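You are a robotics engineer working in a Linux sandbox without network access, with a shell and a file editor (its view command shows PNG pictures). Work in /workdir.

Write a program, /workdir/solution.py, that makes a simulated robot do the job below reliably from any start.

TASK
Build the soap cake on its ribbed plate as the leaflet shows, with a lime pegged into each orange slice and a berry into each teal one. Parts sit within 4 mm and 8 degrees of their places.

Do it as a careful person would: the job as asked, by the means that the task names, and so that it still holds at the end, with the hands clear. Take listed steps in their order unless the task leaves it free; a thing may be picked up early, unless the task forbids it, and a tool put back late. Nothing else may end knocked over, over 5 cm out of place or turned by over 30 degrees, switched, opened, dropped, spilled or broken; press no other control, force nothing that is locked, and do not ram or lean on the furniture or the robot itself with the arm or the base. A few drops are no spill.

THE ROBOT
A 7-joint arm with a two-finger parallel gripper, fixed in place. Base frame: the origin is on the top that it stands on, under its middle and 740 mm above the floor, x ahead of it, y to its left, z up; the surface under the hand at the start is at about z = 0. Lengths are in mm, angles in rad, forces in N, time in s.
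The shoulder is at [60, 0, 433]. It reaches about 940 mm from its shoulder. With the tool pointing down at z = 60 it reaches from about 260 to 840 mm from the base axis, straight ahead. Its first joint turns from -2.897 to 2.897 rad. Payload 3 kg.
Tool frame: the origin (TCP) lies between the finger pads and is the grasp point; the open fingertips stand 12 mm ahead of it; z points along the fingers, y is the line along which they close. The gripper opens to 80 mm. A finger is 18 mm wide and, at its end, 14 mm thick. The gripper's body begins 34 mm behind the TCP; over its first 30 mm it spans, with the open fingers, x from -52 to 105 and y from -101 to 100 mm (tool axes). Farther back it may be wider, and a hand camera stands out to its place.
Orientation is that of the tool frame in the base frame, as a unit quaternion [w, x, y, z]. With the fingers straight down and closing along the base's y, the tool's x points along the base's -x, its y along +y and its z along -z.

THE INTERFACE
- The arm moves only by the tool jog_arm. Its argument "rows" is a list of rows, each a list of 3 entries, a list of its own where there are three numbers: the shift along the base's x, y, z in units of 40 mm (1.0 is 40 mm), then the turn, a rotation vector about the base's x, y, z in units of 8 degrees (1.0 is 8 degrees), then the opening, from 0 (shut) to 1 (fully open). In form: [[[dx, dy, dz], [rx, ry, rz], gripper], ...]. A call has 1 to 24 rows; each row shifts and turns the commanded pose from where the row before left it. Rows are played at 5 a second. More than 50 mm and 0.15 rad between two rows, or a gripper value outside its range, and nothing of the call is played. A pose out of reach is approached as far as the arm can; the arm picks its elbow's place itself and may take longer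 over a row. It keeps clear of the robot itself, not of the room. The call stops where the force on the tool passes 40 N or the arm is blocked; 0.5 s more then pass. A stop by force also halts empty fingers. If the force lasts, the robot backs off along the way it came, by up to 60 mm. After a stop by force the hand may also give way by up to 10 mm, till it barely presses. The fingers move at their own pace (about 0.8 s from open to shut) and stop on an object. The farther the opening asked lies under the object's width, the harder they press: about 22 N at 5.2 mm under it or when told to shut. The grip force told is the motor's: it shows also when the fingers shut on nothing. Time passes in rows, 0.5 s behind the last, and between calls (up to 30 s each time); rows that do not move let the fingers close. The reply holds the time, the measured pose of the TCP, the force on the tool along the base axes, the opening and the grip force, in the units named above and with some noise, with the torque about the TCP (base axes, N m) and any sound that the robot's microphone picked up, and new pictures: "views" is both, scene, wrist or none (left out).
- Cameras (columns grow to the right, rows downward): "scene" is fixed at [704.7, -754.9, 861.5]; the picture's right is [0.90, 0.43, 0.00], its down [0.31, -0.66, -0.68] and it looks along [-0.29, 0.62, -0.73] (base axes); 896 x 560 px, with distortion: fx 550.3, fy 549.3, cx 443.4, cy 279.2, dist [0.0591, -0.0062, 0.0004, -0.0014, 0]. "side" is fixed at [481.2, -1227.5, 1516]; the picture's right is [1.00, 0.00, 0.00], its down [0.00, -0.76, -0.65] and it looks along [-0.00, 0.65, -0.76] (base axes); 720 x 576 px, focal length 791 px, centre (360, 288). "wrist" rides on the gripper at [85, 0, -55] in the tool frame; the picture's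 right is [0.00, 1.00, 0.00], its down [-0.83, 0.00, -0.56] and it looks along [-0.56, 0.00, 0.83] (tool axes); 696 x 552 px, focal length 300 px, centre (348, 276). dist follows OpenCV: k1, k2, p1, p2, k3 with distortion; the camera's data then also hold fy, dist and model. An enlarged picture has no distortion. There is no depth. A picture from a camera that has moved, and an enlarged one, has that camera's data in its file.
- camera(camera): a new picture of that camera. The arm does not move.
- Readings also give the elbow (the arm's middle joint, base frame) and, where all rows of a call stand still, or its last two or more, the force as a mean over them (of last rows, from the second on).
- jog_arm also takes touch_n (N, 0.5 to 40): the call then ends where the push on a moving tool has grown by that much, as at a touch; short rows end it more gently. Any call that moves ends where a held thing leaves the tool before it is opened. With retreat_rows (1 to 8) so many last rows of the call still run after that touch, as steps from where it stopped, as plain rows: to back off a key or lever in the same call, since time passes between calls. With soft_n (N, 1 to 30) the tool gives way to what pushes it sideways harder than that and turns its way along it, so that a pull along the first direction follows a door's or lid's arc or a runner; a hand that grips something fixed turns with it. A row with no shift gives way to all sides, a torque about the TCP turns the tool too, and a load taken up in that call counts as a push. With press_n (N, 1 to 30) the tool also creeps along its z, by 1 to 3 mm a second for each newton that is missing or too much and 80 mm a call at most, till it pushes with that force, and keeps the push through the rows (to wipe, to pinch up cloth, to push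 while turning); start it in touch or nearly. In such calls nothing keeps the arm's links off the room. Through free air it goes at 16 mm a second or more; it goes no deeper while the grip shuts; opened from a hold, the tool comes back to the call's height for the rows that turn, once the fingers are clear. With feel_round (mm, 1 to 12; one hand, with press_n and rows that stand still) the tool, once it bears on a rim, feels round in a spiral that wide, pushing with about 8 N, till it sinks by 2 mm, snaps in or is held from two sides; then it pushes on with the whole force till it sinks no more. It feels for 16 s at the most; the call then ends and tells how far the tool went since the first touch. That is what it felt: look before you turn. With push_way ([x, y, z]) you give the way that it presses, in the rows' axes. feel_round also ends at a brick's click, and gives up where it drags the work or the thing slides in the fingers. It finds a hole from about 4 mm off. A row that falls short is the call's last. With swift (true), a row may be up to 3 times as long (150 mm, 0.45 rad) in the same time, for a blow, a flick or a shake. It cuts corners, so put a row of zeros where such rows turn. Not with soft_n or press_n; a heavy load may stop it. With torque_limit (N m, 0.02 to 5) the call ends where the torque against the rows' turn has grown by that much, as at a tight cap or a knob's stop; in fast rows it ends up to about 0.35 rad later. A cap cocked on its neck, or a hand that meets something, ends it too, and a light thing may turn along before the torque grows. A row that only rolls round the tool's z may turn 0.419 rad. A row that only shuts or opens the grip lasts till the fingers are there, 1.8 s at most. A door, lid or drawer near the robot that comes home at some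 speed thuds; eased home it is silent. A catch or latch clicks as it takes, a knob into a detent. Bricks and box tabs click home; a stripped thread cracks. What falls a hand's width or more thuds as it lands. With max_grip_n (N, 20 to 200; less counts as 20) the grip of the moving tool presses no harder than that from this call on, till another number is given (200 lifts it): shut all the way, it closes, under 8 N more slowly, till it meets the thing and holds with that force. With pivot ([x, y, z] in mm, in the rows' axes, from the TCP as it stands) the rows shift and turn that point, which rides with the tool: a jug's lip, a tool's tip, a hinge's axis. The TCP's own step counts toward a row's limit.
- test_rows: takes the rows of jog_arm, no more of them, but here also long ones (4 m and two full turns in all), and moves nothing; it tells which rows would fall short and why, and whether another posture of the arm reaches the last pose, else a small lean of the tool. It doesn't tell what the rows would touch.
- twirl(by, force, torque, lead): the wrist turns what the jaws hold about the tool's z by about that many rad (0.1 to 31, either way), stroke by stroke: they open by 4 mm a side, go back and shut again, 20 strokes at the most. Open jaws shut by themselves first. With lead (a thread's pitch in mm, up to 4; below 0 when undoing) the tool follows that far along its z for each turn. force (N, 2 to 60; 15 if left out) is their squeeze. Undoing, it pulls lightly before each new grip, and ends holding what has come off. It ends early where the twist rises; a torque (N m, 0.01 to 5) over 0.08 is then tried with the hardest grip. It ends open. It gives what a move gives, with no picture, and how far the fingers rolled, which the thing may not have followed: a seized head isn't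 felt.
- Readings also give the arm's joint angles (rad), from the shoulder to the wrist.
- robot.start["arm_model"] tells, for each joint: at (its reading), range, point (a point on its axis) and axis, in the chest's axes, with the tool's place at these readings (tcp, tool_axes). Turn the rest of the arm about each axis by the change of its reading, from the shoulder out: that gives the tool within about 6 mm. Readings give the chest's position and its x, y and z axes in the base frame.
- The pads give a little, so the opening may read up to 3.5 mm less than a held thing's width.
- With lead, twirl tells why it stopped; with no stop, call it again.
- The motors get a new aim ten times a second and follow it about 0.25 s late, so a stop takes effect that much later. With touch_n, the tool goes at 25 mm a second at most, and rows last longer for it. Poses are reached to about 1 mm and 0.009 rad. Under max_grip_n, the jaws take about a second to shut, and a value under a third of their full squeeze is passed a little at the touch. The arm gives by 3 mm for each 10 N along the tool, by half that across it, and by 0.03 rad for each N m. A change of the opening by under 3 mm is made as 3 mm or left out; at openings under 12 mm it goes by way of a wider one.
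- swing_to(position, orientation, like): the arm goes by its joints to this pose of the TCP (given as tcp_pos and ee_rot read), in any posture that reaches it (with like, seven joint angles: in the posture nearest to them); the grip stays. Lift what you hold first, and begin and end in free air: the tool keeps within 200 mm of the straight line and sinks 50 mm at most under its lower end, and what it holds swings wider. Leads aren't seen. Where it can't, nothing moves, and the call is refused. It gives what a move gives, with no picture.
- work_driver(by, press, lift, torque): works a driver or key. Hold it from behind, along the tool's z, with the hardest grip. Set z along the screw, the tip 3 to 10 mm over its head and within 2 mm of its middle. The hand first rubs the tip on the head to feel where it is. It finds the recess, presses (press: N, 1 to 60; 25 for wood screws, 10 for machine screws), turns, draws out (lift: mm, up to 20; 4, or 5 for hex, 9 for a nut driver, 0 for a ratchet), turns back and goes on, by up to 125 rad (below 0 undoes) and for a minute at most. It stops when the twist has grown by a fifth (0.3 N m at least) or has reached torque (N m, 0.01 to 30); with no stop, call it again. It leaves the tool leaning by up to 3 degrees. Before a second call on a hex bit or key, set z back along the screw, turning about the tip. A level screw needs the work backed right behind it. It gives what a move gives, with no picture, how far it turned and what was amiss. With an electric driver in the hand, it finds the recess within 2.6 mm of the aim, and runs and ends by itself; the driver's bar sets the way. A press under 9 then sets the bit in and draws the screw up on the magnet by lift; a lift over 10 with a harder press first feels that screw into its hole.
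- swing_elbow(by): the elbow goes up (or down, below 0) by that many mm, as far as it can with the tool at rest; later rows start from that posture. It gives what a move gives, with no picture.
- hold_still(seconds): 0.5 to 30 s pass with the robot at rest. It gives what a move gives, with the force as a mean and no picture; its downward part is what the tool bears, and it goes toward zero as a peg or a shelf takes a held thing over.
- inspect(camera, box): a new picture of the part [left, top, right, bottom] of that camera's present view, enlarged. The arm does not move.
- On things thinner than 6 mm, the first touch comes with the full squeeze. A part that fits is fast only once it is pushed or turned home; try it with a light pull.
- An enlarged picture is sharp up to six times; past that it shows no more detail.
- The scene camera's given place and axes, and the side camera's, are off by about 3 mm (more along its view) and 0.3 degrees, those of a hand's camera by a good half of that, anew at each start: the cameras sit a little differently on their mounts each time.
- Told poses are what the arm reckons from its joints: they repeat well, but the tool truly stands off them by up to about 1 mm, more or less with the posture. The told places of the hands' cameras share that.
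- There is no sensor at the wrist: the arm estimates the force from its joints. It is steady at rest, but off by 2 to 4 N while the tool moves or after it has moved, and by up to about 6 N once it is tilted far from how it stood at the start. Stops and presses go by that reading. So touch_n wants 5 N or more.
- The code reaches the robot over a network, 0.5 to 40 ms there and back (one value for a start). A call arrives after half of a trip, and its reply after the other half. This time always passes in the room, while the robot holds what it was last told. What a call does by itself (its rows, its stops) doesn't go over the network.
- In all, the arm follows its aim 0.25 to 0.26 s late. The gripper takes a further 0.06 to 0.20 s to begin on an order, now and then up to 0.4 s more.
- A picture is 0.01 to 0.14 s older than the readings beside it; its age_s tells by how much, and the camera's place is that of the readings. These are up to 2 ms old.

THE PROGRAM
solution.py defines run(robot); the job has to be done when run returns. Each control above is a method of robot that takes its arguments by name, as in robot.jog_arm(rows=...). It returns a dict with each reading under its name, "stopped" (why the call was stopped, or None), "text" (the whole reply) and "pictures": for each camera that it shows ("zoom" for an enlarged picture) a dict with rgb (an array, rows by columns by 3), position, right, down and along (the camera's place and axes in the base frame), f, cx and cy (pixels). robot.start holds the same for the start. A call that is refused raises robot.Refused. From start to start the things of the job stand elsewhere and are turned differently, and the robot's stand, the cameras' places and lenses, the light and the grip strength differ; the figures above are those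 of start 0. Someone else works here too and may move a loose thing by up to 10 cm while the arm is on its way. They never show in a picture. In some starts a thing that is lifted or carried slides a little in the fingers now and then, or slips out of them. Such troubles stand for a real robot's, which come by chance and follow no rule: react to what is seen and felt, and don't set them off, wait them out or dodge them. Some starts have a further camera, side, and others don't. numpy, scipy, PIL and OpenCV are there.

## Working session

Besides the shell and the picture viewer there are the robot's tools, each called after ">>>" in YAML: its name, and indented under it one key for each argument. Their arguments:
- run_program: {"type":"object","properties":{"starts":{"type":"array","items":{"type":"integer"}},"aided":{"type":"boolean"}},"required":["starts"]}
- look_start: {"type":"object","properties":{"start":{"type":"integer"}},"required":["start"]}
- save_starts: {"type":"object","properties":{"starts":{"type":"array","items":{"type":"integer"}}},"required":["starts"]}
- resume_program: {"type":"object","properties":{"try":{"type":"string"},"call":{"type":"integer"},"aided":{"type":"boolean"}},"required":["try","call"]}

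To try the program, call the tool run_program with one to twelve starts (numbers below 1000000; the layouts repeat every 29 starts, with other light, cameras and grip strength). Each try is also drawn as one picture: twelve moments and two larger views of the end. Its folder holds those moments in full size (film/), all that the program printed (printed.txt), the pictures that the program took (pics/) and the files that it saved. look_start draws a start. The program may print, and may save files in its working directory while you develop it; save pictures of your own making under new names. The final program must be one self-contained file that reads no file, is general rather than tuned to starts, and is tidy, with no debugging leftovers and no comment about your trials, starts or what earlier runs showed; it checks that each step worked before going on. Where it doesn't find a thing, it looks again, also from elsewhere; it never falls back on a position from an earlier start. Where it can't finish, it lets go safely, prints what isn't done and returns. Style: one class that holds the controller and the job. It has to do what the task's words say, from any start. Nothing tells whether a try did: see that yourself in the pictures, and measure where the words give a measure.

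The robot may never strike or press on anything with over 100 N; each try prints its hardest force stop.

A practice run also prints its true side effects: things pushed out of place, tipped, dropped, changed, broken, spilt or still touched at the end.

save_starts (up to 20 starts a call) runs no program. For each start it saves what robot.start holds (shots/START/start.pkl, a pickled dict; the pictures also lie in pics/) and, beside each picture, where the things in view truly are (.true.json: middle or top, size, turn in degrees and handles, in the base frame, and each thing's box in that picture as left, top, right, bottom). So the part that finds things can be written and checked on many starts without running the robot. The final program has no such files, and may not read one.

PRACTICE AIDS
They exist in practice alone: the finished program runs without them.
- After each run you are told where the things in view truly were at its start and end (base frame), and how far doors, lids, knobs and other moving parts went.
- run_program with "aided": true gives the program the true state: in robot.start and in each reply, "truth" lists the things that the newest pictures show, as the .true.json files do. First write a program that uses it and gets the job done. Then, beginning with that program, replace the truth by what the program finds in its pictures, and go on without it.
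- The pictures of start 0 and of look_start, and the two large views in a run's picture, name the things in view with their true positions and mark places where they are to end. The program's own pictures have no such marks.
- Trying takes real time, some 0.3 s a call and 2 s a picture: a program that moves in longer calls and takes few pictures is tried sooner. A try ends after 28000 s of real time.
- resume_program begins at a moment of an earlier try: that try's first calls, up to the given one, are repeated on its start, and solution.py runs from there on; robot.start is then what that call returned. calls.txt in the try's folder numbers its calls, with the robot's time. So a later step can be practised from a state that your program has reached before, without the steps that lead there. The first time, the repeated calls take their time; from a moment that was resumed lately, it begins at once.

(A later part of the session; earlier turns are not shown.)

```bash
cd /workdir; cat src/5_robot.py
```

```text
# ---------------------------------------------------------------- the controller

class CakeBuilder:
    """Drives the arm and does the job. A RuntimeError is a setback: the step is given up and planned anew."""

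    def __init__(self, robot):
        self.robot, self.reading = robot, robot.start
        self.command = 80.0
        self.gains, self.correction = 1.0, np.eye(4)
        self.mount = np.linalg.inv(self.tool) @ make_view(robot.start["pictures"]["wrist"]).told
        self.plate = self.mat = self.leaflet = self.furniture = self.load = None
        self.parts, self.slots, self.failed = [], [], []
        self.searches, self.unsure = 0, False

    # ------------------------------------------------------------ moving

    @property
    def tool(self):
        w, x, y, z = self.reading["ee_rot"]
        return frame(*Rotation.from_quat([x, y, z, w]).as_matrix().T, self.reading["tcp_pos"])

    @property
    def joints(self):
        return np.array(self.reading["joint angles"])

    def rest(self, seconds=0.5):
        self.reading = self.robot.hold_still(seconds=seconds)

        self.command = float(np.clip(opening, 0, 80))
        self.reading = self.robot.jog_arm(rows=[[[0, 0, 0], [0, 0, 0], self.command / 80]], max_grip_n=GRIP_FORCE)

    def rows_to(self, goal, step):
        move, twist = goal[:3, 3] - self.tool[:3, 3], turn_between(self.tool, goal)
        count = int(np.ceil(max(length(move) / step, length(twist) / 0.1, 1)))
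        return [[(move / count / 40).tolist(), (twist / count / (8 * DEG)).tolist(), self.command / 80]] * count

    def glide(self, goal, step=30.0, **guard):
        """Moves straight to a pose by so many mm a row. False if the move was stopped on the way."""
        rows = self.rows_to(goal, step)
        for first in range(0, len(rows), 24):
            self.reading = self.robot.jog_arm(rows=rows[first:first + 24], **guard)
            if self.reading["stopped"]:
                return False
        return True

    def swing_along(self, stretch):
        """Goes to the last of a few postures, by the joints or, if that is refused, by their tool poses."""
        tools = arm_frames(stretch)[2]
        x, y, z, w = Rotation.from_matrix(tools[-1, :3, :3]).as_quat()
        try:
            self.reading = self.robot.swing_to(position=tools[-1, :3, 3].tolist(), orientation=[w, x, y, z],
                                               like=stretch[-1].tolist())
        except self.robot.Refused:
            all(self.glide(tool) for tool in tools)
        return length((self.tool - tools[-1])[:3, 3]) < 10 and length(turn_between(self.tool, tools[-1])) < 0.1

    def swing(self, joints):
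        """Goes to a posture in short stretches, so that the arm keeps to the way that was checked."""
        count = int(np.ceil(max((np.abs(joints - self.joints) / [1, 1, 1, 1, 1.3, 1.3, 2]).max(), 0.1)))
        for stretch in np.linspace(self.joints, joints, 4 * count + 1)[1:].reshape(count, 4, 7):
            start = self.joints
            arrived, reason = self.swing_along(stretch), self.reading["stopped"]
            if reason and not self.load_lost():
                self.swing_along(np.linspace(self.joints, start, 4))
            if reason or not arrived:
                raise RuntimeError(reason or "the arm falls short of its way")

    def load_lost(self):
        return "left the tool" in (self.reading["stopped"] or "")

    def ground(self, without=()):
        """Height map of the furniture and the known parts."""
        return with_parts(self.furniture, besides(self.parts, without))

    def airspace(self):
        """Height map that the travelling arm stays over: it also clears the stand and parts not yet found."""
        ground = self.ground()
        np.maximum(ground.height, TRAVEL_FLOOR, out=ground.height)
        paint(ground, lattice(*STAND))
        return ground

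    def carried_points(self):
        return hand_points(self.reading["width"], carry(self.load.hold, CORNERS[self.load.kind]) if self.load else [])

    def travel(self, joints):
        """Rises clear of everything on the table, then swings to a posture by a way that stays clear."""
        ground, points = self.airspace(), self.carried_points()
        lift = TRAVEL_GAP - headroom(ground, carry(self.tool, points), TRAVEL_MARGIN)
        if lift > 3 and not self.glide(shift(Z * min(lift, 300)) @ self.tool) and self.load:
            raise RuntimeError(self.reading["stopped"])
        way = clear_way(ground, self.joints, joints, points)
        if way is None:
            raise RuntimeError("no clear way for the arm")
        for waypoint in way:
            self.swing(waypoint)

    # ------------------------------------------------------------ looking

    def view_of(self, reply, name):
        view = make_view(reply["pictures"][name], self.gains)
        view.camera, view.tool = view.told @ self.correction, view.told @ np.linalg.inv(self.mount)
        view.opening = self.reading["width"]
        return view

    def look(self):
        return self.view_of(self.robot.camera(camera="wrist"), "wrist")

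    def zoom(self, place, half):
        """An enlarged view of so many mm round a place, or None if the place is out of the picture."""
        wrist = self.robot.start["pictures"]["wrist"]
        size = np.array(wrist["rgb"].shape[1::-1])
        local = carry(np.linalg.inv(self.tool @ self.mount @ self.correction), place)
        pixel = local[:2] / max(local[2], 1) * wrist["f"] + [wrist["cx"], wrist["cy"]]
        if (pixel < 12).any() or (pixel > size - 12).any():
            return None
        reach = np.clip(wrist["f"] * half * length(local) / local[2] ** 2 / size[1], 1 / 12, 1 / 2) * size
        pixel = np.clip(pixel, reach, size - reach)
        box = np.r_[pixel - reach, pixel + reach].astype(int).tolist()
        return self.view_of(self.robot.inspect(camera="wrist", box=box), "zoom")

    def tour(self, target, count, distance, elevations=(45, 60, 75), spread=0.7):
        """Brings the camera to rest at up to count places round a target, spread apart, yielding at each."""
        ground, sight = self.airspace(), self.ground()
        azimuth, elevation, lean = lattice(steps(16), np.array(elevations) * DEG, (-0.3, 0, 0.3)).T
        cameras = (shift(target) @ turn(Z, azimuth) @ turn(Y, np.pi / 2 - elevation) @ shift(Z * distance)
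                   @ turn(Y, -lean) @ turn(X, np.pi) @ turn(Z, np.pi / 2))
        tools, ways = cameras @ np.linalg.inv(self.mount), unit(cameras[:, :3, 3] - target)
        costs = 0.5 * (np.pi - tilt(tools)) + 0.3 * np.abs(lean)
        costs += [0 if in_sight(sight, target, eye) else 3 for eye in cameras[:, :3, 3]]
        costs[headroom(ground, carry(tools, self.carried_points()[::3]), TRAVEL_MARGIN) < 2 * TRAVEL_GAP] = np.inf
        apart, failures = np.full(len(tools), spread), 0
        while count and failures < 4:
            turning = np.arccos(np.clip(((tools[:, :3, :3] * self.tool[:3, :3]).sum((1, 2)) - 1) / 2, -1, 1))
            total = costs - 3 * apart + 0.1 * turning + length(tools[:, :3, 3] - self.tool[:3, 3]) / 2000
            best = total.argmin()
            if not np.isfinite(total[best]):
                return
            costs[best], joints = np.inf, best_posture(ground, tools[best], self.joints)
            if joints is None or awkwardness(joints) > 2.5:
                continue
            try:
                self.travel(joints)
            except RuntimeError:
                failures += 1
                continue
            self.rest()
            yield
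            apart, count = np.minimum(apart, np.arccos(np.clip(ways @ ways[best], -1, 1))), count - 1

    # ------------------------------------------------------------ surveying the table

    def locate_plate(self):
        """The plate's rough place, from the fixed cameras and the hand's, which looks round if need be."""
        views = [make_view(picture) for picture in self.robot.start["pictures"].values()]
        self.furniture = blank_ground((0, 0), LEAFLET_TOP)
        centre = find_plate(views)
        for bearing in (0, 1, -1, 2, -2):
            if centre is None:
                for _ in self.tour(carry(turn(Z, bearing), 420 * X), 1, 480, (80,)):
                    centre = find_plate(views + [self.look()])
        if centre is None:
            raise RuntimeError("the plate is not to be seen")
        return centre

    def survey(self):
        """Finds the furniture, calibrates the hand camera on the plate and lays out the cake's places."""
        centre = self.locate_plate()
        wide, close = [], []
        for _ in self.tour(centre + Z * RIB_TOP, 4, 460, (68, 75), 0.6):
            wide.append(self.look())
            close.append(self.zoom(centre + Z * RIB_TOP, 130))
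        centre = find_plate(wide) if len(wide) > 1 else None
        if centre is None:
            raise RuntimeError("the hand camera does not find the plate")
        self.gains = 205 / plate_colour(close, centre)
        for view in wide + close:
            view.image = np.minimum(view.image * self.gains, 255).astype(np.uint8)
        self.correction, centre = calibrate(close, centre)
        self.map_furniture(wide, centre)
        close += [self.zoom(centre + Z * RIB_TOP, 110) for _ in self.tour(centre + Z * RIB_TOP, 3, 230, (55, 70), 1.1)]
        self.correction, centre = calibrate(close, centre)
        self.map_furniture(wide, centre)
        heading = rib_heading(close, centre)
        along_mat = np.arctan2(self.mat[1, 0], self.mat[0, 0])
        self.plate = shift(centre) @ turn(Z, heading + np.pi / 4 * np.round((along_mat - heading) / (np.pi / 4)))
        self.slots = cake_slots(self.plate)
        self.study(self.new_spots(wide, 0))

    def map_furniture(self, views, centre):
        """Puts the mat, the board, the plate, the leaflet and the wall behind it on the height map."""
        for view in views:
            view.camera = view.told @ self.correction
        dark = top_view(views, [-brightness(view) for view in views], centre, 560, 2, MAT_TOP)
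        self.mat = find_rectangle(dark, MAT_SIZE, centre, 72)
        wood = top_view(views, [colour_mask(view, "wood") for view in views], centre, 560, 2, BOARD_TOP)
        on_mat = (np.abs(carry(np.linalg.inv(self.mat), wood.plane)[..., :2]) < np.array(MAT_SIZE) / 2).all(-1)
        thickest = cv2.GaussianBlur(wood.value * on_mat, (0, 0), 25).argmax()
        board = find_rectangle(wood, BOARD_SIZE, wood.plane.reshape(-1, 3)[thickest] * [1, 1, 0], 48)
        self.leaflet, sheet = leaflet_pieces(views)
        self.furniture = blank_ground(centre, 0)
        for piece in sheet + [carry(self.mat, slab(MAT_SIZE, MAT_TOP)), carry(board, slab(BOARD_SIZE, BOARD_TOP))]:
            paint(self.furniture, piece)
        paint(self.furniture, centre + SHAPES["plate"][0])

    def known(self, kind):
        return [part for part in self.parts if part.kind == kind]

    def missing(self, kind):
        return sum(slot.kind == kind for slot in self.slots) - len(self.known(kind))

    def forget(self, part):
        self.parts = besides(self.parts, [part])

    def new_spots(self, views, spare):
        """Patches of the missing parts' colours that no known part accounts for."""
        spots = []
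        for kind in filter(self.missing, RECIPE):
            places = find_spots([blanked(view, self.known(kind)) for view in views], kind, self.plate[:3, 3])
            places = [place for place in places if length(place - SHOULDER) < 1000 and self.leaflet @ [*place, 1] > 4]
            spots += [Record(kind=kind, place=place, views=[]) for place in places[:self.missing(kind) + spare]]
        return spots

    def study(self, spots):
        """Takes enlarged views of spots from several sides and adds the parts recognised there."""
        pending = list(spots)
        while pending:
            first = min(pending, key=lambda spot: sum(min(length(spot.place - s.place), 250) for s in pending))
            sight = self.ground()
            for _ in self.tour(first.place, 3, 300):
                eye = (self.tool @ self.mount)[:3, 3]
                for spot in pending:
                    if spot is first or worth_a_view(spot, eye, sight):
                        view = self.zoom(spot.place, REACH[spot.kind] + 25)
                        if view and not behind_hand(view, spot.place + skin([(-15, 15)] * 3, 15)).any():
                            spot.views.append(view)
            pending = [spot for spot in pending if spot is not first and not well_seen(spot)]
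        for spot in spots:
            if len(spot.views) > 1 and self.missing(spot.kind):
                views = [blanked(view, self.known(spot.kind)) for view in spot.views]
                pose, support = recognise(views, spot.kind, spot.place)
                if support > 0.45:
                    self.parts.append(Record(kind=spot.kind, pose=pose))

    def search(self, place):
        """Looks round a place, from three sides, for the parts that are missing."""
        views = []
        for elevations in (((62, 76), (48, 62), (70, 85))[self.searches % 3], (35, 45)):
            views += [self.look() for _ in self.tour(place * [1, 1, 0] + 25 * Z, 3 - len(views), 400, elevations, 0.6)]
        self.searches += 1
        if len(views) > 1:
            self.study(self.new_spots(views, 1))
```

```bash
cd /workdir; cat src/6_job.py src/9_run.py
```

```text
    # ------------------------------------------------------------ choosing the next move

    def part_in(self, slot):
        return next((part for part in self.parts if sits_in(part, slot)), None)

    def empty_slots(self):
        return sorted((slot for slot in self.slots if not self.part_in(slot)), key=lambda slot: RECIPE.index(slot.kind))

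    def loose_parts(self):
        return besides(self.parts, [self.part_in(slot) for slot in self.slots])

    def maps(self, without=()):
        return Record(low=self.ground(without), high=self.airspace(), near=self.joints, failed=self.failed,
                      plate=self.plate)

    def cake_goals(self, maps, kind, pose):
        """Goals on the cake for a part that is due, the best kind first."""
        empty = self.empty_slots()
        vacant = [slot for slot in empty if is_vacant(maps.low, slot)]
        slots = [slot for slot in vacant if slot.kind == kind == empty[0].kind]
        if not slots:
            return
        poses = np.concatenate([variants(kind, slot.pose) for slot in slots])
        if kind not in TOPPINGS:
            yield from (make_goals(poses, drop) for drop in (0, 8))
            return
        floor = poses[:, 2, 3].min() + PEG_LENGTH
        yield make_goals(poses, 5, 0, floor)
        if kind != "lime" or pose[2, 3] > floor - 20 and tilt(pose) < 30 * DEG:
            yield make_goals(poses, PEG_DROP, PEG_GIVE, floor)
            return
        # A lime that can only be held by its tips goes crosswise into a hole and is set right with a second grasp.
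        for slots in (slots, [slot for slot in vacant if slot.kind == "berry"]):
            poses = np.reshape([slot.pose @ turn(Z, steps(24)) for slot in slots], (-1, 4, 4))
            yield make_goals(poses, PEG_DROP, PEG_GIVE, floor)

    def plan_onto_cake(self, part, maps):
        picks = (best_pick(maps, part.kind, part.pose, goals) for goals in self.cake_goals(maps, part.kind, part.pose))
        return next(filter(None, picks), None)

    def plan_regrasp(self, part, maps):
        """A pick that lays a part on the mat so that the next grasp can finish it, or at least more upright."""
        kind, spots = part.kind, free_spots(maps)
        for rest in RESTS[kind]:
            goals = resting_goals(kind, rest, spots)
            if tilt(rest) < tilt(part.pose) + 15 * DEG and best_pick(maps, kind, part.pose, goals):
                sequels = [self.plan_onto_cake(Record(kind=kind, pose=pose), maps) for pose in goals.poses[:16]]
                costs = np.array([sequel.cost if sequel else np.inf for sequel in sequels])
                goals.poses = goals.poses[:16][costs < costs.min() + 1.5]
                pick = best_pick(maps, kind, part.pose, goals)
                if pick:
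                    return pick
        lower = table_goals(maps, kind, tilt(part.pose) - 20 * DEG)
        return next(filter(None, (best_pick(maps, kind, part.pose, goals) for goals in lower)), None)

    def plan_set_aside(self, part, maps):
        """A pick that moves a part, lying as it does, to a free spot."""
        spots = free_spots(maps)
        spots = spots[length(spots - part.pose[:3, 3]) > 60]
        goals = resting_goals(part.kind, shift(-part.pose[:3, 3]) @ part.pose, spots)
        return best_pick(maps, part.kind, part.pose, goals)

    def in_the_way(self, part, pegged_too=False):
        """The loose, later or, if asked, pegged parts that keep the hand from a part, or that part from its place."""
        settled = [other for other in besides(self.parts, self.loose_parts())
                   if RECIPE.index(other.kind) <= RECIPE.index("core" if pegged_too else part.kind)]
        maps = self.maps(besides(self.parts, settled))
        pick = not pegged_too and self.plan_onto_cake(part, maps) or self.plan_set_aside(part, maps)
        if not pick:
            return []
        load, void = carry(pick.hold, CORNERS[part.kind]), blank_ground(part.pose[:3, 3], -1000)
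        points = np.concatenate([carry(end.tool, hand_points(end.opening, np.r_[load, (load + load.mean(0)) / 2]))
                                 for end in (pick, pick.delivery)])
        return [other for other in besides(self.parts, settled + [part])
                if headroom(with_parts(void, [other]), points, 4) < FINGER_GAP]

    def attempts(self, due):
        """Planners with their parts: straight onto the cake, else for a regrasp, else to make room."""
        lying = [part for part in self.loose_parts() if part.kind in TOPPINGS and tilt(part.pose) > 60 * DEG]
        shaded = [part for part in lying if length((part.pose - self.plate)[:2, 3]) < CAKE_SHADOW]
        fallen = [part for part in shaded if part.pose[2, 3] > PLATE_FLOOR + SLICE_HEIGHT - 5]
        for part in shaded if len(self.empty_slots()) > 15 else besides(fallen, due):
            yield self.plan_set_aside, part
            yield from ((self.plan_set_aside, other) for other in self.in_the_way(part))
        for part in due:
            yield self.plan_onto_cake, part
            if not besides([part], lying):
                yield self.plan_regrasp, part
        yield from ((self.plan_regrasp, part) for part in besides(due, lying))
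        yield from ((self.plan_set_aside, other) for part in due for other in self.in_the_way(part))
        yield from ((self.plan_set_aside, part) for part in due)
        yield from ((self.plan_set_aside, other) for part in fallen for other in self.in_the_way(part, pegged_too=True))

    def next_pick(self):
        """The part to take next and how. Awkward parts go first, while there is a choice of places."""
        kind = self.empty_slots()[0].kind
        due = sorted((part for part in self.loose_parts() if part.kind == kind),
                     key=lambda part: (part.pose[2, 3] < 45, -round(tilt(part.pose), 1), -length(part.pose[:2, 3])))
        for planner, part in self.attempts(due):
            plan = planner(part, self.maps([part]))
            if plan:
                return part, plan
        self.failed, self.parts = [], besides(self.parts, due)
        self.study([Record(kind=kind, place=middle(kind, part.pose), views=[]) for part in due])
        raise RuntimeError(f"no grasp for any {kind} part")

    # ------------------------------------------------------------ picking and placing

    def fit_closely(self, kind, pose, information, slack):
        """Fits a part to one enlarged view. Returns its pose and the fit's support."""
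        view = self.zoom(middle(kind, pose), REACH[kind] + 18)
        return fit([view], kind, pose, information, slack) if view else (pose, 0.0)

    def check_reach(self, tool):
        if "would fall short" in self.robot.test_rows(rows=self.rows_to(tool, 40)[:24])["text"]:
            self.failed.append(tool)
            raise RuntimeError("the arm cannot go straight down here")

    def descend(self, tool, stages, way=np.zeros((1, 3))):
        """Goes down to a pose in stages of (height over it, mm a row). Returns how far over it the hand ends."""
        for height, step in stages:
            if not self.glide(shift(on_way(way, height)) @ tool, step, touch_n=TOUCH_FORCE):
                break
        return self.tool[2, 3] - tool[2, 3]

    def withdraw(self, *shifts):
        for pose in shift(shifts) @ self.tool:
            self.glide(pose, 12)

    def hover(self, plan):
        try:
            self.travel(plan.hover)
        except RuntimeError:
            if not self.load_lost():
                self.failed.append(plan.tool)
            raise

    def reach_for(self, part, plan):
        """Looks at a part from above and brings the open fingers down round it."""
        self.set_grip(plan.opening)
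        self.hover(plan)
        self.rest()
        pose, support = self.fit_closely(part.kind, part.pose, trust([5, 5, 0.3, 0.3, 0.3, 10]), 6.0)
        if support < 0.4:
            self.forget(part)
            self.search(part.pose[:3, 3])
            raise RuntimeError(f"the {part.kind} part is not where it was")
        moved, part.pose = length(middle(part.kind, pose) - middle(part.kind, part.pose)), pose
        tool = pose @ np.linalg.inv(plan.hold)
        if moved > 3 or length(turn_between(tool, plan.tool)) > 8 * DEG and part.kind not in ROUND:
            raise RuntimeError(f"the {part.kind} part has shifted")
        self.check_reach(tool)
        self.forget(part)
        if self.descend(tool, ((35, 5), (LAST_STRETCH, 3), (0, 1.5), (0, 1.5)), plan.way) > 2.5:
            self.give_up(part, plan)

    def give_up(self, part, plan):
        self.failed.append(plan.tool)
        self.set_grip(plan.opening)
        self.withdraw(*plan.way[1:])
        self.search(part.pose[:3, 3])
        raise RuntimeError(f"the fingers missed the {part.kind} part")

    def pick(self, part, plan):
        """Takes a part and lifts it."""
        self.reach_for(part, plan)
        self.set_grip(0)
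        hold = np.linalg.inv(self.tool) @ part.pose
        hold[1, 3] = plan.hold[1, 3]
        hold, width = squared(part.kind, hold, plan.width)
        if not width - 6 < self.reading["width"] < plan.width + 2.5:
            self.give_up(part, plan)
        self.load = Record(kind=part.kind, hold=hold, width=width, gauge=self.reading["width"], tries=0,
                           goals=[Record(**{**vars(plan.goals), "drop": plan.goals.drop + 1.5})])
        self.withdraw(*plan.way[1:])
        self.check_load()

    def check_load(self):
        """Measures how the load lies in the fingers, or searches for it if it has slipped out."""
        load = self.load
        self.rest()
        if abs(self.reading["width"] - load.gauge) > 1.5:
            self.rest(2.0)
        load.gauge = self.reading["width"]
        if load.gauge < EMPTY_WIDTH:
            self.load, place = None, self.tool[:3, 3]
            self.unsure |= length((self.tool - self.plate)[:2, 3]) < 180
            self.set_grip(80)
            self.search(place)
            raise RuntimeError(f"the {load.kind} part slipped out of the fingers")
        pose = self.tool @ load.hold
        view = self.zoom(middle(load.kind, pose), REACH[load.kind] + 18)
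        if view:
            load.hold = np.linalg.inv(view.tool) @ fit_in_hand(view, load.kind, view.tool @ load.hold)

    def deliver(self):
        """Carries the load to where it was picked for or, failing that, to a free spot, and lets go of it there."""
        load, maps = self.load, self.maps()
        load.tries += 1
        options = chain(load.goals if load.tries < 4 else [], table_goals(maps, load.kind, np.pi),
                        last_resort_goals(maps, load.kind, load.hold))
        plan = next(filter(None, (best_delivery(maps, load.kind, load.hold, load.width, goals) for goals in options)),
                    None)
        if plan is None:
            raise RuntimeError(f"no place to put the {load.kind} part")
        planned = load.hold
        try:
            self.hover(plan)
        finally:
            self.check_load()
        if distance_between(load.kind, planned, load.hold) > 4:
            raise RuntimeError(f"the {load.kind} part slid in the fingers")
        goal = plan.goal
        slot = min(self.slots, key=lambda slot: length((slot.pose - goal)[:3, 3]))
        slot = slot if length((slot.pose - goal)[:3, 3]) < 9 else None
        if slot and slot.base:
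            view = self.zoom(carry(slot.pose, Z * PEG_LENGTH), 25)
            self.measure_holes([slot], [view] if view else [], 0.3)
            goal[:3, 3] = slot.pose[:3, 3]
        self.lower(goal, plan.raised, maps.low, NUDGES[load.kind in TOPPINGS] if slot else [(0, 0)])
        self.set_grip(plan.opening)
        self.load = None
        self.withdraw(Z * HOVER)
        self.rest()
        if slot:
            self.confirm(load.kind, goal)
        else:
            self.study([Record(kind=load.kind, place=middle(load.kind, goal), views=[])])

    def lower(self, goal, raised, ground, nudges):
        """Sets the load gently into its seat; where it meets an edge, it is lifted and tried a little aside."""
        load = self.load
        entry = max(-headroom(ground, carry(goal, CORNERS[load.kind]), 4), raised)
        axes = goal if load.kind in SLICES else upright_axes(self.tool)
        self.check_reach(shift(Z * raised) @ goal @ np.linalg.inv(load.hold))
        for nudge in nudges:
            tool = shift(axes[:3, :2] @ nudge) @ goal @ np.linalg.inv(load.hold)
            stages = [(height, step) for height, step in ((entry + 9, 5), (entry + 3, 2))
                      if height < self.tool[2, 3] - tool[2, 3] + 1]
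            short = self.descend(tool, stages + [(raised or -0.7, 1.5)])
            seated = short < (max(9.5, raised + 1.1) if load.kind in TOPPINGS else raised + 1.6)
            seated |= nudge is nudges[-1] and short < 5
            if seated and abs(self.reading["width"] - load.gauge) < 1.5:
                return
            self.withdraw(Z * 4)
            self.check_load()
        self.failed.append(tool)
        self.unsure = True
        self.withdraw(Z * HOVER)
        raise RuntimeError(f"the {load.kind} part does not go into its place")

    # ------------------------------------------------------------ checking the work

    def confirm(self, kind, pose):
        """Looks whether the part that was let go is in its slot; if it is not, searches for it."""
        place = pose[:3, 3]
        if kind in HOLES:
            hole = carry(pose, HOLES[kind])
            seen = locate_hole([view for view in [self.zoom(hole, 30)] if view], hole, (3, 3, 0.1))
            pose = None if seen is None else shift(seen - hole) @ pose
        else:
            upright = shift(place) @ turn(Z, np.arctan2(pose[1, 0], pose[0, 0]))
            pose, support = self.fit_closely(kind, upright, trust([1, 1, 1, 2, 2, 10]), 4.0)
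            pose = pose if support > 0.4 else None
        if pose is None:
            self.unsure = True
            self.search(place)
            raise RuntimeError(f"the {kind} part is not in its place")
        self.parts.append(Record(kind=kind, pose=pose))
        self.unsure |= all(slot.kind != kind for slot in self.empty_slots())

    def measure_holes(self, slots, views, height_doubt):
        """Moves toppings' places, and the parts under them, to the holes that the views show.

        Returns the parts whose holes do not show. What all holes stand too high or too low by is the camera's error.
        """
        bases, unseen = [self.part_in(slot.base) for slot in slots], []
        for slot, base in zip(slots, bases):
            hole = carry(base.pose, HOLES[base.kind])
            seen = locate_hole(views, hole, (3, 3, height_doubt))
            if seen is None:
                unseen.append(base)
            else:
                base.pose, slot.pose[:3, 3] = shift(seen - hole) @ base.pose, seen - Z * PEG_LENGTH
        found = besides(bases, unseen)
        error = np.median([base.pose[2, 3] - PLATE_FLOOR for base in found] + [0])
        for base in found:
            base.pose = shift(-Z * error) @ base.pose
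        return unseen

    def inspect(self):
        """Looks the cake over from three sides, measuring the open holes and the toppings."""
        centre, count = carry(self.plate, Z * (PLATE_FLOOR + SLICE_HEIGHT)), len(self.parts)
        views = [view for view in (self.zoom(centre, 95) for _ in self.tour(centre, 3, 220, (58, 72), 1.0)) if view]
        if len(views) < 2:
            raise RuntimeError("the cake cannot be looked over")
        self.unsure = False
        for part in self.parts:
            if part.kind in TOPPINGS and length((part.pose - self.plate)[:2, 3]) < 80:
                part.pose, support = fit(views, part.kind, part.pose, trust([3, 3, 3, 4, 4, 10]), 4.0)
                if support < 0.35:
                    self.forget(part)
        ground = self.ground()
        vacant = [slot for slot in self.slots if slot.base and self.part_in(slot.base) and is_vacant(ground, slot)]
        self.parts = besides(self.parts, self.measure_holes(vacant, views, 1))
        if len(self.parts) < count:
            self.search(centre)

    # ------------------------------------------------------------ the job

    def step(self):
        """Does the one thing that the state of the work calls for. True once the cake is complete."""
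        if self.load:
            return self.deliver()
        if not self.slots:
            return self.survey()
        empty = self.empty_slots()
        due = empty[0].kind if empty else None
        lost = [kind for kind in RECIPE if self.missing(kind)]
        if self.unsure:
            return self.inspect()
        if lost and (self.searches == 0 or due in lost and all(part.kind != due for part in self.loose_parts())):
            places = carry(self.mat, [(0, 0, 0), (280, 0, 0), (-280, 0, 0), (0, 200, 0), (0, -200, 0)])
            self.search(places[self.searches % len(places)])
            if any(self.missing(kind) for kind in lost):
                raise RuntimeError(f"not found yet: {', '.join(filter(self.missing, RECIPE))}")
        elif empty:
            self.pick(*self.next_pick())
        return not empty

    def let_go(self):
        """Puts a load down where that is safe, else straight below, and lifts the hand clear."""
        for _ in range(2):
            if self.load:
                self.load.goals = []
                with suppress(RuntimeError):
                    self.deliver()
        if self.load:
            self.glide(shift(-Z * self.tool[2, 3]) @ self.tool, 1.5, touch_n=TOUCH_FORCE)
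            self.set_grip(self.reading["width"] + 12)
        self.withdraw(Z * HOVER)

    def build(self):
        """Works step by step until the cake is complete, or until many steps have brought it no further."""
        idle, fewest = 0, np.inf
        while idle < MOST_IDLE_STEPS:
            try:
                if self.step():
                    print("The cake is complete.")
                    return
            except (RuntimeError, ValueError, self.robot.Refused) as setback:
                print(f"Setback: {setback}.")
            idle += 1
            if self.slots and len(self.empty_slots()) < fewest:
                idle, fewest = 0, len(self.empty_slots())
        self.let_go()
        print("Not done:", ", ".join(slot.kind for slot in self.empty_slots()) or "the cake could not be checked")


def run(robot):
    CakeBuilder(robot).build()
```

```bash
cd /workdir; ls; ls runs* | tail -20; cat tmp/dev_run.py; cat tmp/lg.py; cat tmp/sw.py; cat tmp/st.py
```

```text
pics
runs
shots
solution.py
src
src_015
src_017
src_021
src_023
src_025
src_026
src_026b
src_027
src_029
src_030
start0
tmp
030_start178
030_start179
030_start180
030_start181
030_start182
030_start183
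030_start184
030_start185
031_start175
031_start177
031_start180
031_start182
031_start184
031_start186
031_start187
031_start188
031_start189
031_start190
031_start191
031_start192
"""dev wrapper: runs cake.CakeBuilder with a log (log.txt), overlays (dbg/) and state pickles"""
import sys,os,time,pickle,traceback,builtins,importlib.util
import numpy as np
def make(robot,opts):
    src=open('/workdir/tmp/cake.py').read(); open('cake_used.py','w').write(src)
    import types; cake=types.ModuleType('cake'); exec(compile(src,'cake_used.py','exec'),cake.__dict__); sys.modules['cake']=cake
    g=cake.__dict__; cv2=cake.cv2; R=cake.Record
    np.set_printoptions(precision=1,suppress=True,linewidth=250)
    os.makedirs('dbg',exist_ok=True); LOG=open('log.txt','w'); SW=open('swings.txt','w'); N=[0]; SET=[]; B=[]
    def log(*a):
        print(f"{B[0].reading['t']:6.0f}",*a,file=LOG,flush=True)
    def pr(*a):
        log('###',*a); SET.append(' '.join(map(str,a)))
    g['print']=pr
    def slim(v): return R(**{**vars(v),'masks':{},'outlines':{},'image':cv2.imencode('.jpg',v.image,[1,97,cv2.IMWRITE_JPEG_SAMPLING_FACTOR,cv2.IMWRITE_JPEG_SAMPLING_FACTOR_444])[1]})
    def save(tag,**d):
        N[0]+=1; pickle.dump(d,open(f'dbg/{N[0]:03d}_{tag}.pkl','wb')); return f'#{N[0]}'
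    def desc(T): return f"{T[:3,3].round()} lean {180-np.degrees(cake.tilt(T)):.0f} cam {np.degrees(np.arcsin(np.clip(T[2,0],-1,1))):.0f} sl {np.degrees(np.arcsin(T[2,1])):.0f}"
    def pdesc(k,T): return f"{k} {cake.middle(k,T)} t{np.degrees(cake.tilt(T)):.0f} h{np.degrees(np.arctan2(T[1,0],T[0,0])):.0f}"
    of,oh,orec=cake.fit,cake.locate_hole,cake.recognise; inner=[0]
    def fit(views,kind,pose,info,slack=6.0):
        r=of(views,kind,pose,info,slack)
        if not inner[0]:
            who=sys._getframe(1).f_code.co_name; who=sys._getframe(2).f_code.co_name if who in('fit_closely','<genexpr>','<listcomp>') else who
            A=views[0].tool[:3,:3] if who=='check_load' else np.eye(3)
            log('  fit',who,kind,save(who,views=[slim(v) for v in views],kind=kind,before=pose,after=r[0],info=info,slack=slack),'d',A.T@(cake.middle(kind,r[0])-cake.middle(kind,pose)),'r',A.T@np.degrees(cake.turn_between(pose,r[0])),f'sup {r[1]:.2f}')
        return r
    def rec(views,kind,place):
        inner[0]+=1
        try: r=orec(views,kind,place)
        finally: inner[0]-=1
        log('  rec',pdesc(kind,r[0]),f'sup {r[1]:.2f} n{len(views)}',save('rec',views=[slim(v) for v in views],kind=kind,place=place,before=r[0],after=r[0])); return r
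    def hole(views,place,doubt):
        r=oh(views,place,doubt); log('  hole',sys._getframe(1).f_code.co_name,save('hole',views=[slim(v) for v in views],place=place,found=r),None if r is None else r-place); return r
    ohand=cake.fit_in_hand
    def hand(view,kind,pose):
        inner[0]+=1
        try: r=ohand(view,kind,pose); sup=of([view],kind,r,np.eye(6)*1e6,1.0)[1]
        finally: inner[0]-=1
        A=view.tool[:3,:3]
        log('  fit check_load',kind,save('hand',views=[slim(view)],kind=kind,before=pose,after=r),'d',A.T@(cake.middle(kind,r)-cake.middle(kind,pose)),'r',A.T@np.degrees(cake.turn_between(pose,r)),f'sup {sup:.2f}'); return r
    g['fit'],g['locate_hole'],g['recognise'],g['fit_in_hand']=fit,hole,rec,hand
    class Dev(cake.CakeBuilder):
        def state(s): return dict(plate=s.plate,mat=s.mat,leaflet=s.leaflet,furniture=R(origin=s.furniture.origin,height=cv2.imencode('.png',np.round(s.furniture.height*10).astype(np.uint16))[1],grown={}),parts=s.parts,slots=s.slots,gains=s.gains,correction=s.correction,mount=s.mount,failed=s.failed,joints=s.joints)
        def survey(s):
            super().survey(); log('survey',len(s.parts),'plate',s.plate[:2,3],'corr',s.correction[:3,3],'gains',s.gains)
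        def next_pick(s):
            tag=save('state',**s.state()); t=time.time(); part,p=super().next_pick()
            log('PICK',pdesc(part.kind,part.pose),f"cost {p.cost:.1f} w{p.width:.0f}/{p.opening:.0f}",desc(p.tool),f'way {p.way[-1,:2].round()}' if p.way[:,:2].any() else '','->',p.delivery.goal[:3,3].round(),f't{np.degrees(cake.tilt(p.delivery.goal)):.0f} l{180-np.degrees(cake.tilt(p.delivery.tool)):.0f} {time.time()-t:.0f}s',tag,'call',CALLS[0]); return part,p
        def set_grip(s,o):
            super().set_grip(o)
            if o==0: log('  closed',s.reading['width'],s.reading['gripper_force'])
        def descend(s,tool,st,*a):
            r=super().descend(tool,st,*a); log('  descend',desc(tool) if sys._getframe(1).f_code.co_name!='reach_for' else '',f'to {st[-1][0]:.1f} short {r:.1f} err',(s.tool[:2,3]-tool[:2,3]),f"{np.degrees(cake.length(cake.turn_between(tool,s.tool))):.1f}deg F",np.array(s.reading['force']),'STOP' if s.reading['stopped'] else ''); return r
        def search(s,place):
            log('SEARCH',place.round(),{k:s.missing(k) for k in cake.RECIPE if s.missing(k)}); super().search(place)
        def inspect(s):
            log('INSPECT'); return super().inspect()
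        def step(s):
            if sum('no grasp' in x for x in SET[-3:])==3 or opts.get('until') and opts['until'](s) or time.time()-T0>opts.get('limit',3600) and not s.load:
                if s.slots: log('CUT',save('state',**s.state()),len(s.empty_slots()))
                SET.append('CUT'); return True
            return super().step()
    CALLS=[0]; T0=time.time()
    class Rob:
        def __getattr__(s,n):
            a=getattr(robot,n)
            if n in('start','Refused'): return a
            def f(**k):
                CALLS[0]+=1
                try: r=a(**k)
                except robot.Refused as e: log('  REFUSED',n,str(e)[:60],B[0].joints.round(2).tolist(),np.round(k.get('like',0),2).tolist()); raise
                if n=='swing_to': print(np.round(B[0].joints,3).tolist(),np.round(k['like'],3).tolist(),np.round(r['joint angles'],3).tolist(),file=SW,flush=True)
                if r.get('stopped') and not(n=='jog_arm' and k.get('touch_n') and 'as much as was asked' in r['stopped']): log('  stopped',n,r['stopped'][:200],r.get('force'))
                if n=='test_rows' and 'would fall short' in r['text']: log('  test_rows',r['text'][:300])
                return r
            return f
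    b=Dev(Rob()); B.append(b); return b,cake,log,SET
def run(robot,**opts):
    t0=time.time(); b,cake,log,SET=make(robot,opts)
    try:
        if opts.get('prepare'): opts['prepare'](b,cake,log)
        b.build()
    except Exception:
        log(traceback.format_exc()); print(traceback.format_exc()[-400:])
    import resource; print(f"{resource.getrusage(0).ru_maxrss//1024}MB {time.time()-t0:.0f}s",len(SET)-1,'setbacks;','CUT' if 'CUT' in SET else SET[-1][:150] if SET else '')
"""compact view of run logs: only anomalies. usage: lg.py RUN [starts...] [-a t0 t1]"""
import sys,glob,re
import numpy as np
def nums(s): return [float(x) for x in re.findall(r'-?\d+\.?\d*',s)]
def show(f):
    L=open(f).read().split('\n'); out=[]; lastpick=None; seen=False; prev=None; rep=0
    for l in L:
        b=l[7:]; flag=False
        if b.startswith('survey'): seen=True; flag=int(b.split()[1])!=18
        elif b.startswith('PICK'):
            lastpick=re.sub(r' +',' ',l); c=float(re.search(r'cost (\S+)',b)[1]); continue
        elif b.startswith('  fit'):
            m=re.search(r'fit (\S+) (\S+) #\d+ d \[(.*?)\] r \[(.*?)\] sup (\S+)',b); d=np.array(nums(m[3])); r=np.array(nums(m[4])); s=float(m[5])
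            if m[2] in('core','berry','cream'): r=r[:2]
            flag=np.linalg.norm(d)>2 or np.linalg.norm(r)>4 or s<(0.45 if m[1]=='check_load' else 0.65)
        elif b.startswith('  hole'):
            flag='None' in b or np.linalg.norm(nums(b.split('[')[1]))>2
        elif b.startswith('  descend'):
            m=re.search(r'to (\S+) short (\S+)',b); flag=float(m[2])-float(m[1])>2.2
        elif b.startswith('  rec'): flag=seen or float(re.search(r'sup (\S+)',b)[1])<0.6
        elif b.startswith('  closed'): flag=False
        elif b.startswith('  stopped'): flag='changed by as much' not in b
        elif b.startswith('INSPECT'): flag=False
        else: flag=bool(l.strip())
        if flag:
            key=re.sub(r'[-\d. ]+','',l)
            if key==prev:
                rep+=1
                if rep>1: lastpick=None; continue
            else:
                if rep>1: out.append(f'       (x{rep-1} more)')
                rep=0
            prev=key
            if lastpick: out.append(lastpick[:150]); lastpick=None
            out.append('  '+re.sub(r' +',' ',l)[:170])
    print('==',f.split('/')[-2]); print('\n'.join(out[:MAX]))
    if len(out)>MAX: print('...',len(out)-MAX,'more; last:',out[-1])
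a=sys.argv[1:]; MAX=45
if '-m' in a: i=a.index('-m'); MAX=int(a[i+1]); del a[i:i+2]
if '-a' in a:
    i=a.index('-a'); t0,t1=float(a[i+1]),float(a[i+2])
    for l in open(f'/workdir/runs/{a[0]}_start{a[1]}/log.txt'):
        try: t=float(l[:6])
        except: t=t0
        if t0<=t<=t1 and 'changed by as much' not in l: print(re.sub(r' +',' ',l.rstrip())[:170])
else:
    for f in ([f'/workdir/runs/{a[0]}_start{s}/log.txt' for s in a[1:]] or sorted(glob.glob(f'/workdir/runs/{a[0]}_start*/log.txt'))): show(f)
from st import *
import re,json
def data():
    A,R=[],[]
    for f in sorted(glob.glob('/workdir/runs/*/swings.txt')):
        for l in open(f):
            v=[json.loads(x) for x in re.findall(r'\[.*?\]',l)]
            if len(v)==3: A.append(v)
        for l in open(f.replace('swings','log')):
            if 'REFUSED swing_to' in l:
                v=[json.loads(x) for x in re.findall(r'\[.*?\]',l)]
                if len(v)==2: R.append((v,f.split('/')[3],l.split()[0],l.split('swing_to')[1][:25]))
    return np.array(A),R
def colslab(P):
    col=np.hypot(length(P[...,:2]-SHOULDER[:2]),np.maximum(P[...,2]-SHOULDER[2],0))-np.interp(P[...,2],*COLUMN)
    return col.min(-1),length(P-np.clip(P,*STAND.T)).min(-1)
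def feats(a,b):
    J=np.linspace(a,b,9); e,w,t=arm_frames(J); hp=carry(t,hand_points(50,[]))
    hc,hs=colslab(hp); 
    wb=np.array([[c-r for c in colslab(carry(w,c0)[:,None])] for c0,r in WRIST_BALLS]).min(0)
    fb=np.array([[c-60 for c in colslab(carry(e,(-82.5,0,z))[:,None])] for z in (170,230,280,330)]).min(0)
    return np.array([hc,hs,wb[0],wb[1],fb[0]])
if __name__=='__main__':
    A,R=data(); print(len(A),len(R),{r[3] for r in R})
    d=np.abs(A[:,2]-A[:,1]).max(1); print('dev like',np.percentile(d,[50,90,99,99.9]),(d>.1).sum())
    seen=[]
    for v,run,t,_ in R:
        if any(np.abs(np.array(v)-s).max()<.15 for s in seen): continue
        seen.append(np.array(v)); F=feats(*np.array(v))
        if len(seen)%3==0: print(run[:3],run[9:],t,'start',F[:,0].round(),'end',F[:,-1].round(),'min',F.min(1).round(),'q4',v[0][3],v[1][3],'q6',v[0][5],v[1][5])
    print(len(seen))
    FA=np.array([feats(a,b).min(1) for a,b,c in A[::3]]); print(np.percentile(FA,[0,.1,.5,1,2,5],axis=0))
"""load a saved state into an offline CakeBuilder"""
import sys,pickle,glob,numpy as np,cv2
sys.path.insert(0,'/workdir/tmp')
import cake
from cake import *
np.set_printoptions(precision=2,suppress=True,linewidth=200)
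def state(run,s,n):
    d=pickle.load(open(glob.glob(f'/workdir/runs/{run}_start{s}/dbg/{n:03d}_*.pkl')[0],'rb'))
    b=CakeBuilder.__new__(CakeBuilder); j=d.pop('joints'); b.__dict__.update(d)
    b.furniture.height=(cv2.imdecode(b.furniture.height,-1)/10).astype(np.float32)
    T=arm_frames(j)[2]; x,y,z,w=Rotation.from_matrix(T[:3,:3]).as_quat()
    b.reading={'joint angles':j,'tcp_pos':T[:3,3],'ee_rot':[w,x,y,z],'width':80.0}; b.load=None
    return b
def item(run,s,n):
    d=pickle.load(open(glob.glob(f'/workdir/runs/{run}_start{s}/dbg/{n:03d}_*.pkl')[0],'rb'))
    for v in d['views']: v.image=cv2.imdecode(v.image,1)
    return Record(**d)
def draw(v,kind,poses,cols=((255,0,255),(0,255,0),(0,200,255)),w=520):
    im=v.image.copy()
    for p in outline(v,kind)[0].astype(int): im[p[1],p[0]]=(255,255,255)
    for T,c in zip(poses,cols):
        for piece in SHAPES[kind]:
            px=project(v,carry(T,piece))[0]; cv2.polylines(im,[(cv2.convexHull(px.astype(np.float32))*16).astype(np.int32)],True,c,1,cv2.LINE_AA,4)
    return cv2.resize(im,(w,int(w*im.shape[0]/im.shape[1])),interpolation=cv2.INTER_AREA)
def sheet(ims,cols,name='/workdir/tmp/m0.png'):
    h=max(i.shape[0] for i in ims); w=max(i.shape[1] for i in ims); rows=(len(ims)+cols-1)//cols; S=np.zeros((rows*h,cols*w,3),np.uint8)
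    for k,i in enumerate(ims): S[k//cols*h:k//cols*h+i.shape[0],k%cols*w:k%cols*w+i.shape[1]]=i
    cv2.imwrite(name,S[...,::-1])
def show(items,cols=3,w=460):
    ims=[]
    for run,s,n in items:
        d=item(run,s,n)
        for v in d.views:
            if hasattr(d,'kind'): im=draw(v,d.kind,[d.before,d.after],w=w)
            else:
                im=v.image.copy(); cv2.polylines(im,[project(v,d.place+ring(3.7,0,24))[0].astype(np.int32)],True,(255,0,255)); im=cv2.resize(im,(w,int(w*im.shape[0]/im.shape[1])))
            cv2.putText(im,f'{s}#{n}',(5,18),0,0.6,(255,255,0),2); ims.append(im)
    sheet(ims,cols)
if __name__=='__main__':
    run=sys.argv[1]; show([(run,*map(int,a.split('#'))) for a in sys.argv[2:]])
```

```bash
cd /workdir; python tmp/lg.py 031 180 -m 26; python tmp/lg.py 031 192 -m 30
```

```text
== 031_start180
   82 REFUSED swing_to it found no way there; nothing moved [-1.19, 0.92, 1.02, 2.3, -0.89, 1.18, -2.47] [-1.98, 1.04, 1.52, 2.92, -1.33, 1.16, -2.31]
 420 PICK teal [557.9 -63.1 29.1] t0 h115 cost 7.1 w53/59 [552. -66. 51.] lean 26 cam 26 sl -0 -> [465. 30. 25.] t0 l26 4s #58 call 346
   442 fit check_load teal #60 d [-1.2 -0. -0.6] r [-1.5 -9.3 -0.6] sup 0.79
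   457 descend [565. 282. 49.] lean 37 cam 36 sl -3 to -0.7 short 2.9 err [1.1 0.3] 0.3deg F [ 0.8 -0.5 2.1] STOP
   478 rec teal [558. 273. 29.] t0 h-45 sup 0.87 n3 #62
 588 PICK lime [ 495.9 -128.8 25.3] t0 h0 cost 0.4 w13/27 [ 496. -128. 42.] lean 13 cam 13 sl 0 -> [507. 128. 52.] t0 l12 9s #90 call 465
   614 hole measure_holes #94 None
 662 PICK lime [221.5 51.9 15.9] t0 h-128 cost 1.2 w13/39 [223. 51. 32.] lean 22 cam 22 sl -0 -> [505. 45. 52.] t0 l22 8s #102 call 518
   686 REFUSED swing_to it found no way there; nothing moved [-0.9, 0.77, 1.03, 2.76, 2.14, -0.45, -1.38] [-0.46, -0.1, 0.58, 2.62, 1.49, 0.1, -0.34]
   699 hole measure_holes #106 None
 709 PICK lime [206.3 -4.5 13.7] t127 h-42 cost 8.5 w31/45 [215. 0. 26.] lean 29 cam 24 sl -16 way [20. -5.] -> [570. 302. 18.] t94 l58 20s #108 call 
   722 REFUSED swing_to it found no way there; nothing moved [-0.53, 0.4, 0.44, 2.65, -0.26, 0.66, 0.74] [-1.06, 0.35, 0.84, 2.96, -0.92, 0.64, 1.02]
   738 fit check_load lime #110 d [-1.2 -1.6 3.3] r [10.7 14.3 1.2] sup 0.83
   740 stopped swing_to the force on the tool passed its limit at 59 N (the readings are from after the stop); the commanded pose is now the measured one [-3.3, 1.6, 2.2]
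   742 REFUSED swing_to it found no way there; nothing moved [-0.48, 0.61, 0.22, 2.73, -1.02, 0.41, 1.1] [-0.42, 0.66, 0.16, 2.8, -1.22, 0.38, 1.32]
   746 fit check_load lime #111 d [ 7.5 0.5 -6.6] r [-4.3 21.2 -6.3] sup 0.83
   746 ### Setback: the force on the tool passed its limit at 59 N (the readings are from after the stop); the commanded pose is now the measured one.
   747 stopped swing_to the force on the tool passed its limit at 63 N (the readings are from after the stop); the commanded pose is now the measured one [-3.0, 3.4, 2.4]
   748 REFUSED swing_to it found no way there; nothing moved [-0.35, 0.62, 0.14, 2.75, -1.1, 0.4, 1.24] [-0.36, 0.65, 0.12, 2.81, -1.16, 0.35, 1.28]
   753 ### Setback: the force on the tool passed its limit at 63 N (the readings are from after the stop); the commanded pose is now the measured one.
   754 stopped swing_to the force on the tool passed its limit at 56 N (the readings are from after the stop); the commanded pose is now the measured one [-3.9, 3.0, 0.2]
   756 REFUSED swing_to it found no way there; nothing moved [-0.36, 0.58, 0.16, 2.74, -1.0, 0.38, 1.09] [-0.34, 0.64, 0.11, 2.82, -1.14, 0.35, 1.27]
   760 ### Setback: the force on the tool passed its limit at 56 N (the readings are from after the stop); the commanded pose is now the measured one.
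   762 stopped swing_to the force on the tool passed its limit at 108 N (the readings are from after the stop); the commanded pose is now the measured one [0.9, 0.3, 1.0]
   765 ### Setback: the force on the tool passed its limit at 108 N (the readings are from after the stop); the commanded pose is now the measured one.
   773 fit check_load lime #115 d [ 0.6 -0.7 -0.3] r [ 4.7 2.2 -0.1] sup 0.83
... 93 more; last:    1560 ### Not done: orange, orange, orange, orange, teal, teal, teal, teal, core, lime, lime, lime, lime, berry, berry, berry, berry, cream
== 031_start192
   150 REFUSED swing_to it found no way there; nothing moved [0.68, -0.34, -0.52, 2.95, -0.36, 0.52, -2.45] [1.47, -0.56, -1.29, 2.96, -1.13, 0.58, -2.29]
 279 PICK orange [631.2 147.5 27.3] t0 h-22 cost 0.2 w53/67 [631. 147. 35.] lean 0 cam -0 sl -0 -> [426. 47. 25.] t0 l0 1s #34 call 241
   285 fit reach_for orange #35 d [-0.3 0.5 0.2] r [ 0. -0.1 -0.1] sup 0.57
 326 PICK teal [785.6 401.3 22.5] t13 h-79 cost 5.6 w53/79 [788. 404. 47.] lean 29 cam 29 sl 5 -> [465. 143. 25.] t0 l41 2s #43 call 277
   334 fit reach_for teal #44 d [-1.8 -1.7 0.9] r [-0. 0. -0.] sup 1.02
 369 PICK teal [707.9 92.5 28.9] t0 h154 cost 4.4 w53/59 [709. 95. 51.] lean 19 cam 19 sl 0 -> [409. 87. 25.] t0 l19 1s #48 call 307
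   383 stopped jog_arm stopped in row 4: the held thing left the tool; the commanded pose is now the measured one [-2.3, -0.6, -0.1]
   390 SEARCH [710. 95. 98.] {'teal': 1}
   417 rec teal [708.5 96.5 29.1] t0 h165 sup 0.85 n3 #50
   417 ### Setback: the teal part slipped out of the fingers.
 490 PICK teal [592.1 285.8 29.3] t0 h19 cost 0.9 w53/79 [592. 286. 46.] lean 0 cam -0 sl 0 -> [521. 87. 25.] t0 l0 1s #61 call 398
   521 descend [521. 86. 62.] lean 1 cam 1 sl -0 to -0.7 short 2.3 err [0.2 0.2] 0.3deg F [-2.3 2.4 3.9] STOP
   523 fit check_load teal #65 d [ 2. -0.2 1.2] r [ 0.5 0.2 -0.2] sup 0.37
 606 PICK lime [ 454.3 -158.5 17. ] t94 h104 cost 2.2 w46/56 [ 448. -155. 23.] lean 2 cam 2 sl -0 -> [559. 271. 18.] t94 l2 21s #89 call 481
   667 rec lime [571.4 282.9 16.7] t94 h174 sup 1.09 n3 #93
 991 PICK berry [ 182.8 -149.3 25.4] t0 h-1 cost 1.4 w20/46 [ 184. -150. 37.] lean 15 cam 15 sl -0 -> [407. 86. 53.] t0 l15 5s #157 call 769
   1016 REFUSED swing_to it found no way there; nothing moved [0.02, 0.67, -0.97, 2.75, -2.03, -0.46, 1.5] [0.93, 0.92, -1.81, 2.84, -0.88, 0.54, 0.34]
   1024 ### Setback: the arm falls short of its way.
   1024 REFUSED swing_to it found no way there; nothing moved [0.52, 1.63, -1.64, 2.44, -2.36, -0.57, 2.07] [0.91, 0.75, -1.82, 2.83, -1.13, 0.58, 0.53]
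   1029 stopped swing_to the force on the tool passed its limit at 40 N (the readings are from after the stop); the commanded pose is now the measured one [0.5, -1.0, 3.1]
   1035 ### Setback: the force on the tool passed its limit at 40 N (the readings are from after the stop); the commanded pose is now the measured one.
   1035 REFUSED swing_to it found no way there; nothing moved [0.52, 1.63, -1.64, 2.44, -2.36, -0.57, 2.06] [0.91, 0.74, -1.82, 2.83, -1.14, 0.59, 0.53]
   1041 REFUSED swing_to it found no way there; nothing moved [0.52, 1.64, -1.64, 2.44, -2.35, -0.57, 2.05] [0.2, 0.85, -0.65, 2.57, -1.15, 0.03, 1.1]
   1044 stopped jog_arm stopped in row 4: the force on the tool passed its limit at 66 N (the readings are from after the stop); the commanded pose is now the measured one 
   1048 ### Setback: stopped in row 4: the force on the tool passed its limit at 66 N (the readings are from after the stop); the commanded pose is now the measured one.
   1048 REFUSED swing_to it found no way there; nothing moved [0.52, 1.64, -1.65, 2.44, -2.34, -0.57, 2.05] [0.91, 0.75, -1.82, 2.83, -1.13, 0.57, 0.53]
   1054 stopped swing_to the force on the tool passed its limit at 121 N (the readings are from after the stop); the commanded pose is now the measured one [-2.4, -2.2, 3.4
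   1058 ### Setback: the force on the tool passed its limit at 121 N (the readings are from after the stop); the commanded pose is now the measured one.
   1058 REFUSED swing_to it found no way there; nothing moved [0.52, 1.64, -1.65, 2.45, -2.33, -0.57, 2.03] [0.91, 0.75, -1.82, 2.83, -1.14, 0.57, 0.53]
   1063 stopped swing_to the force on the tool passed its limit at 58 N (the readings are from after the stop); the commanded pose is now the measured one [0.0, -4.8, 5.9]
... 122 more; last:    1974 ### Not done: orange, orange, orange, orange, teal, teal, teal, teal, core, lime, lime, lime, lime, berry, berry, berry, berry, cream
```

```bash
cd /workdir; grep -n "def headroom" -B12 -A16 src/2_vision.py; cat tmp/wrap_run.py; ls runs/031_start180
```

```text
421-    window = ground.height[low[0]:high[0], low[1]:high[1]]
422-    window[:] = np.where(top >= bottom - 0.5, np.maximum(window, top), window)
423-
424-
425-def widened(ground, margin):
426-    """The height map with everything on it grown sideways by a margin."""
427-    if margin not in ground.grown:
428-        disc = cv2.getStructuringElement(cv2.MORPH_ELLIPSE, (2 * margin + 1,) * 2)
429-        ground.grown[margin] = cv2.dilate(ground.height, disc)
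430-    return ground.grown[margin]
431-
432-
433:def headroom(ground, points, margin):
434-    """How far the lowest of the points (the last axis but one) lies over the widened height map."""
435-    cells = np.clip(np.rint(points[..., :2] - ground.origin).astype(int), 0, len(ground.height) - 1)
436-    return (points[..., 2] - widened(ground, margin)[cells[..., 0], cells[..., 1]]).min(-1)
437-
438-
import sys; sys.path.insert(0,'/workdir/tmp')
from dev_run import run
cake_used.py
calls.txt
dbg
film
film.png
log.txt
pics
printed.txt
solution.py
swings.txt
```

```bash
cd /workdir; awk '$0 ~ /./' runs/031_start180/calls.txt | sed -n '560,600p' | cut -c1-260
```

```text
560 726.3 s test_rows
561 729.3 s jog_arm
562 731.8 s jog_arm
563 733.1 s jog_arm
564 733.9 s jog_arm
565 735.4 s jog_arm
566 736.6 s jog_arm
567 737.4 s jog_arm
568 738.4 s hold_still
569 738.5 s inspect
570 739.9 s jog_arm
571 741.7 s swing_to
572 742.5 s jog_arm
573 743.2 s jog_arm
574 744.0 s jog_arm
575 744.7 s jog_arm
576 745.7 s hold_still
577 745.8 s inspect
578 747.2 s jog_arm
579 748.5 s swing_to
580 749.4 s jog_arm
581 750.1 s jog_arm
582 750.9 s jog_arm
583 751.6 s jog_arm
584 752.7 s hold_still
585 752.7 s inspect
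586 754.1 s jog_arm
587 755.7 s swing_to
588 756.5 s jog_arm
589 757.3 s jog_arm
590 758.0 s jog_arm
591 758.9 s jog_arm
592 759.9 s hold_still
593 760.0 s inspect
594 761.5 s jog_arm
595 762.8 s swing_to
596 763.7 s swing_to
597 764.7 s hold_still
598 764.7 s inspect
599 766.2 s jog_arm
600 769.0 s swing_to
```

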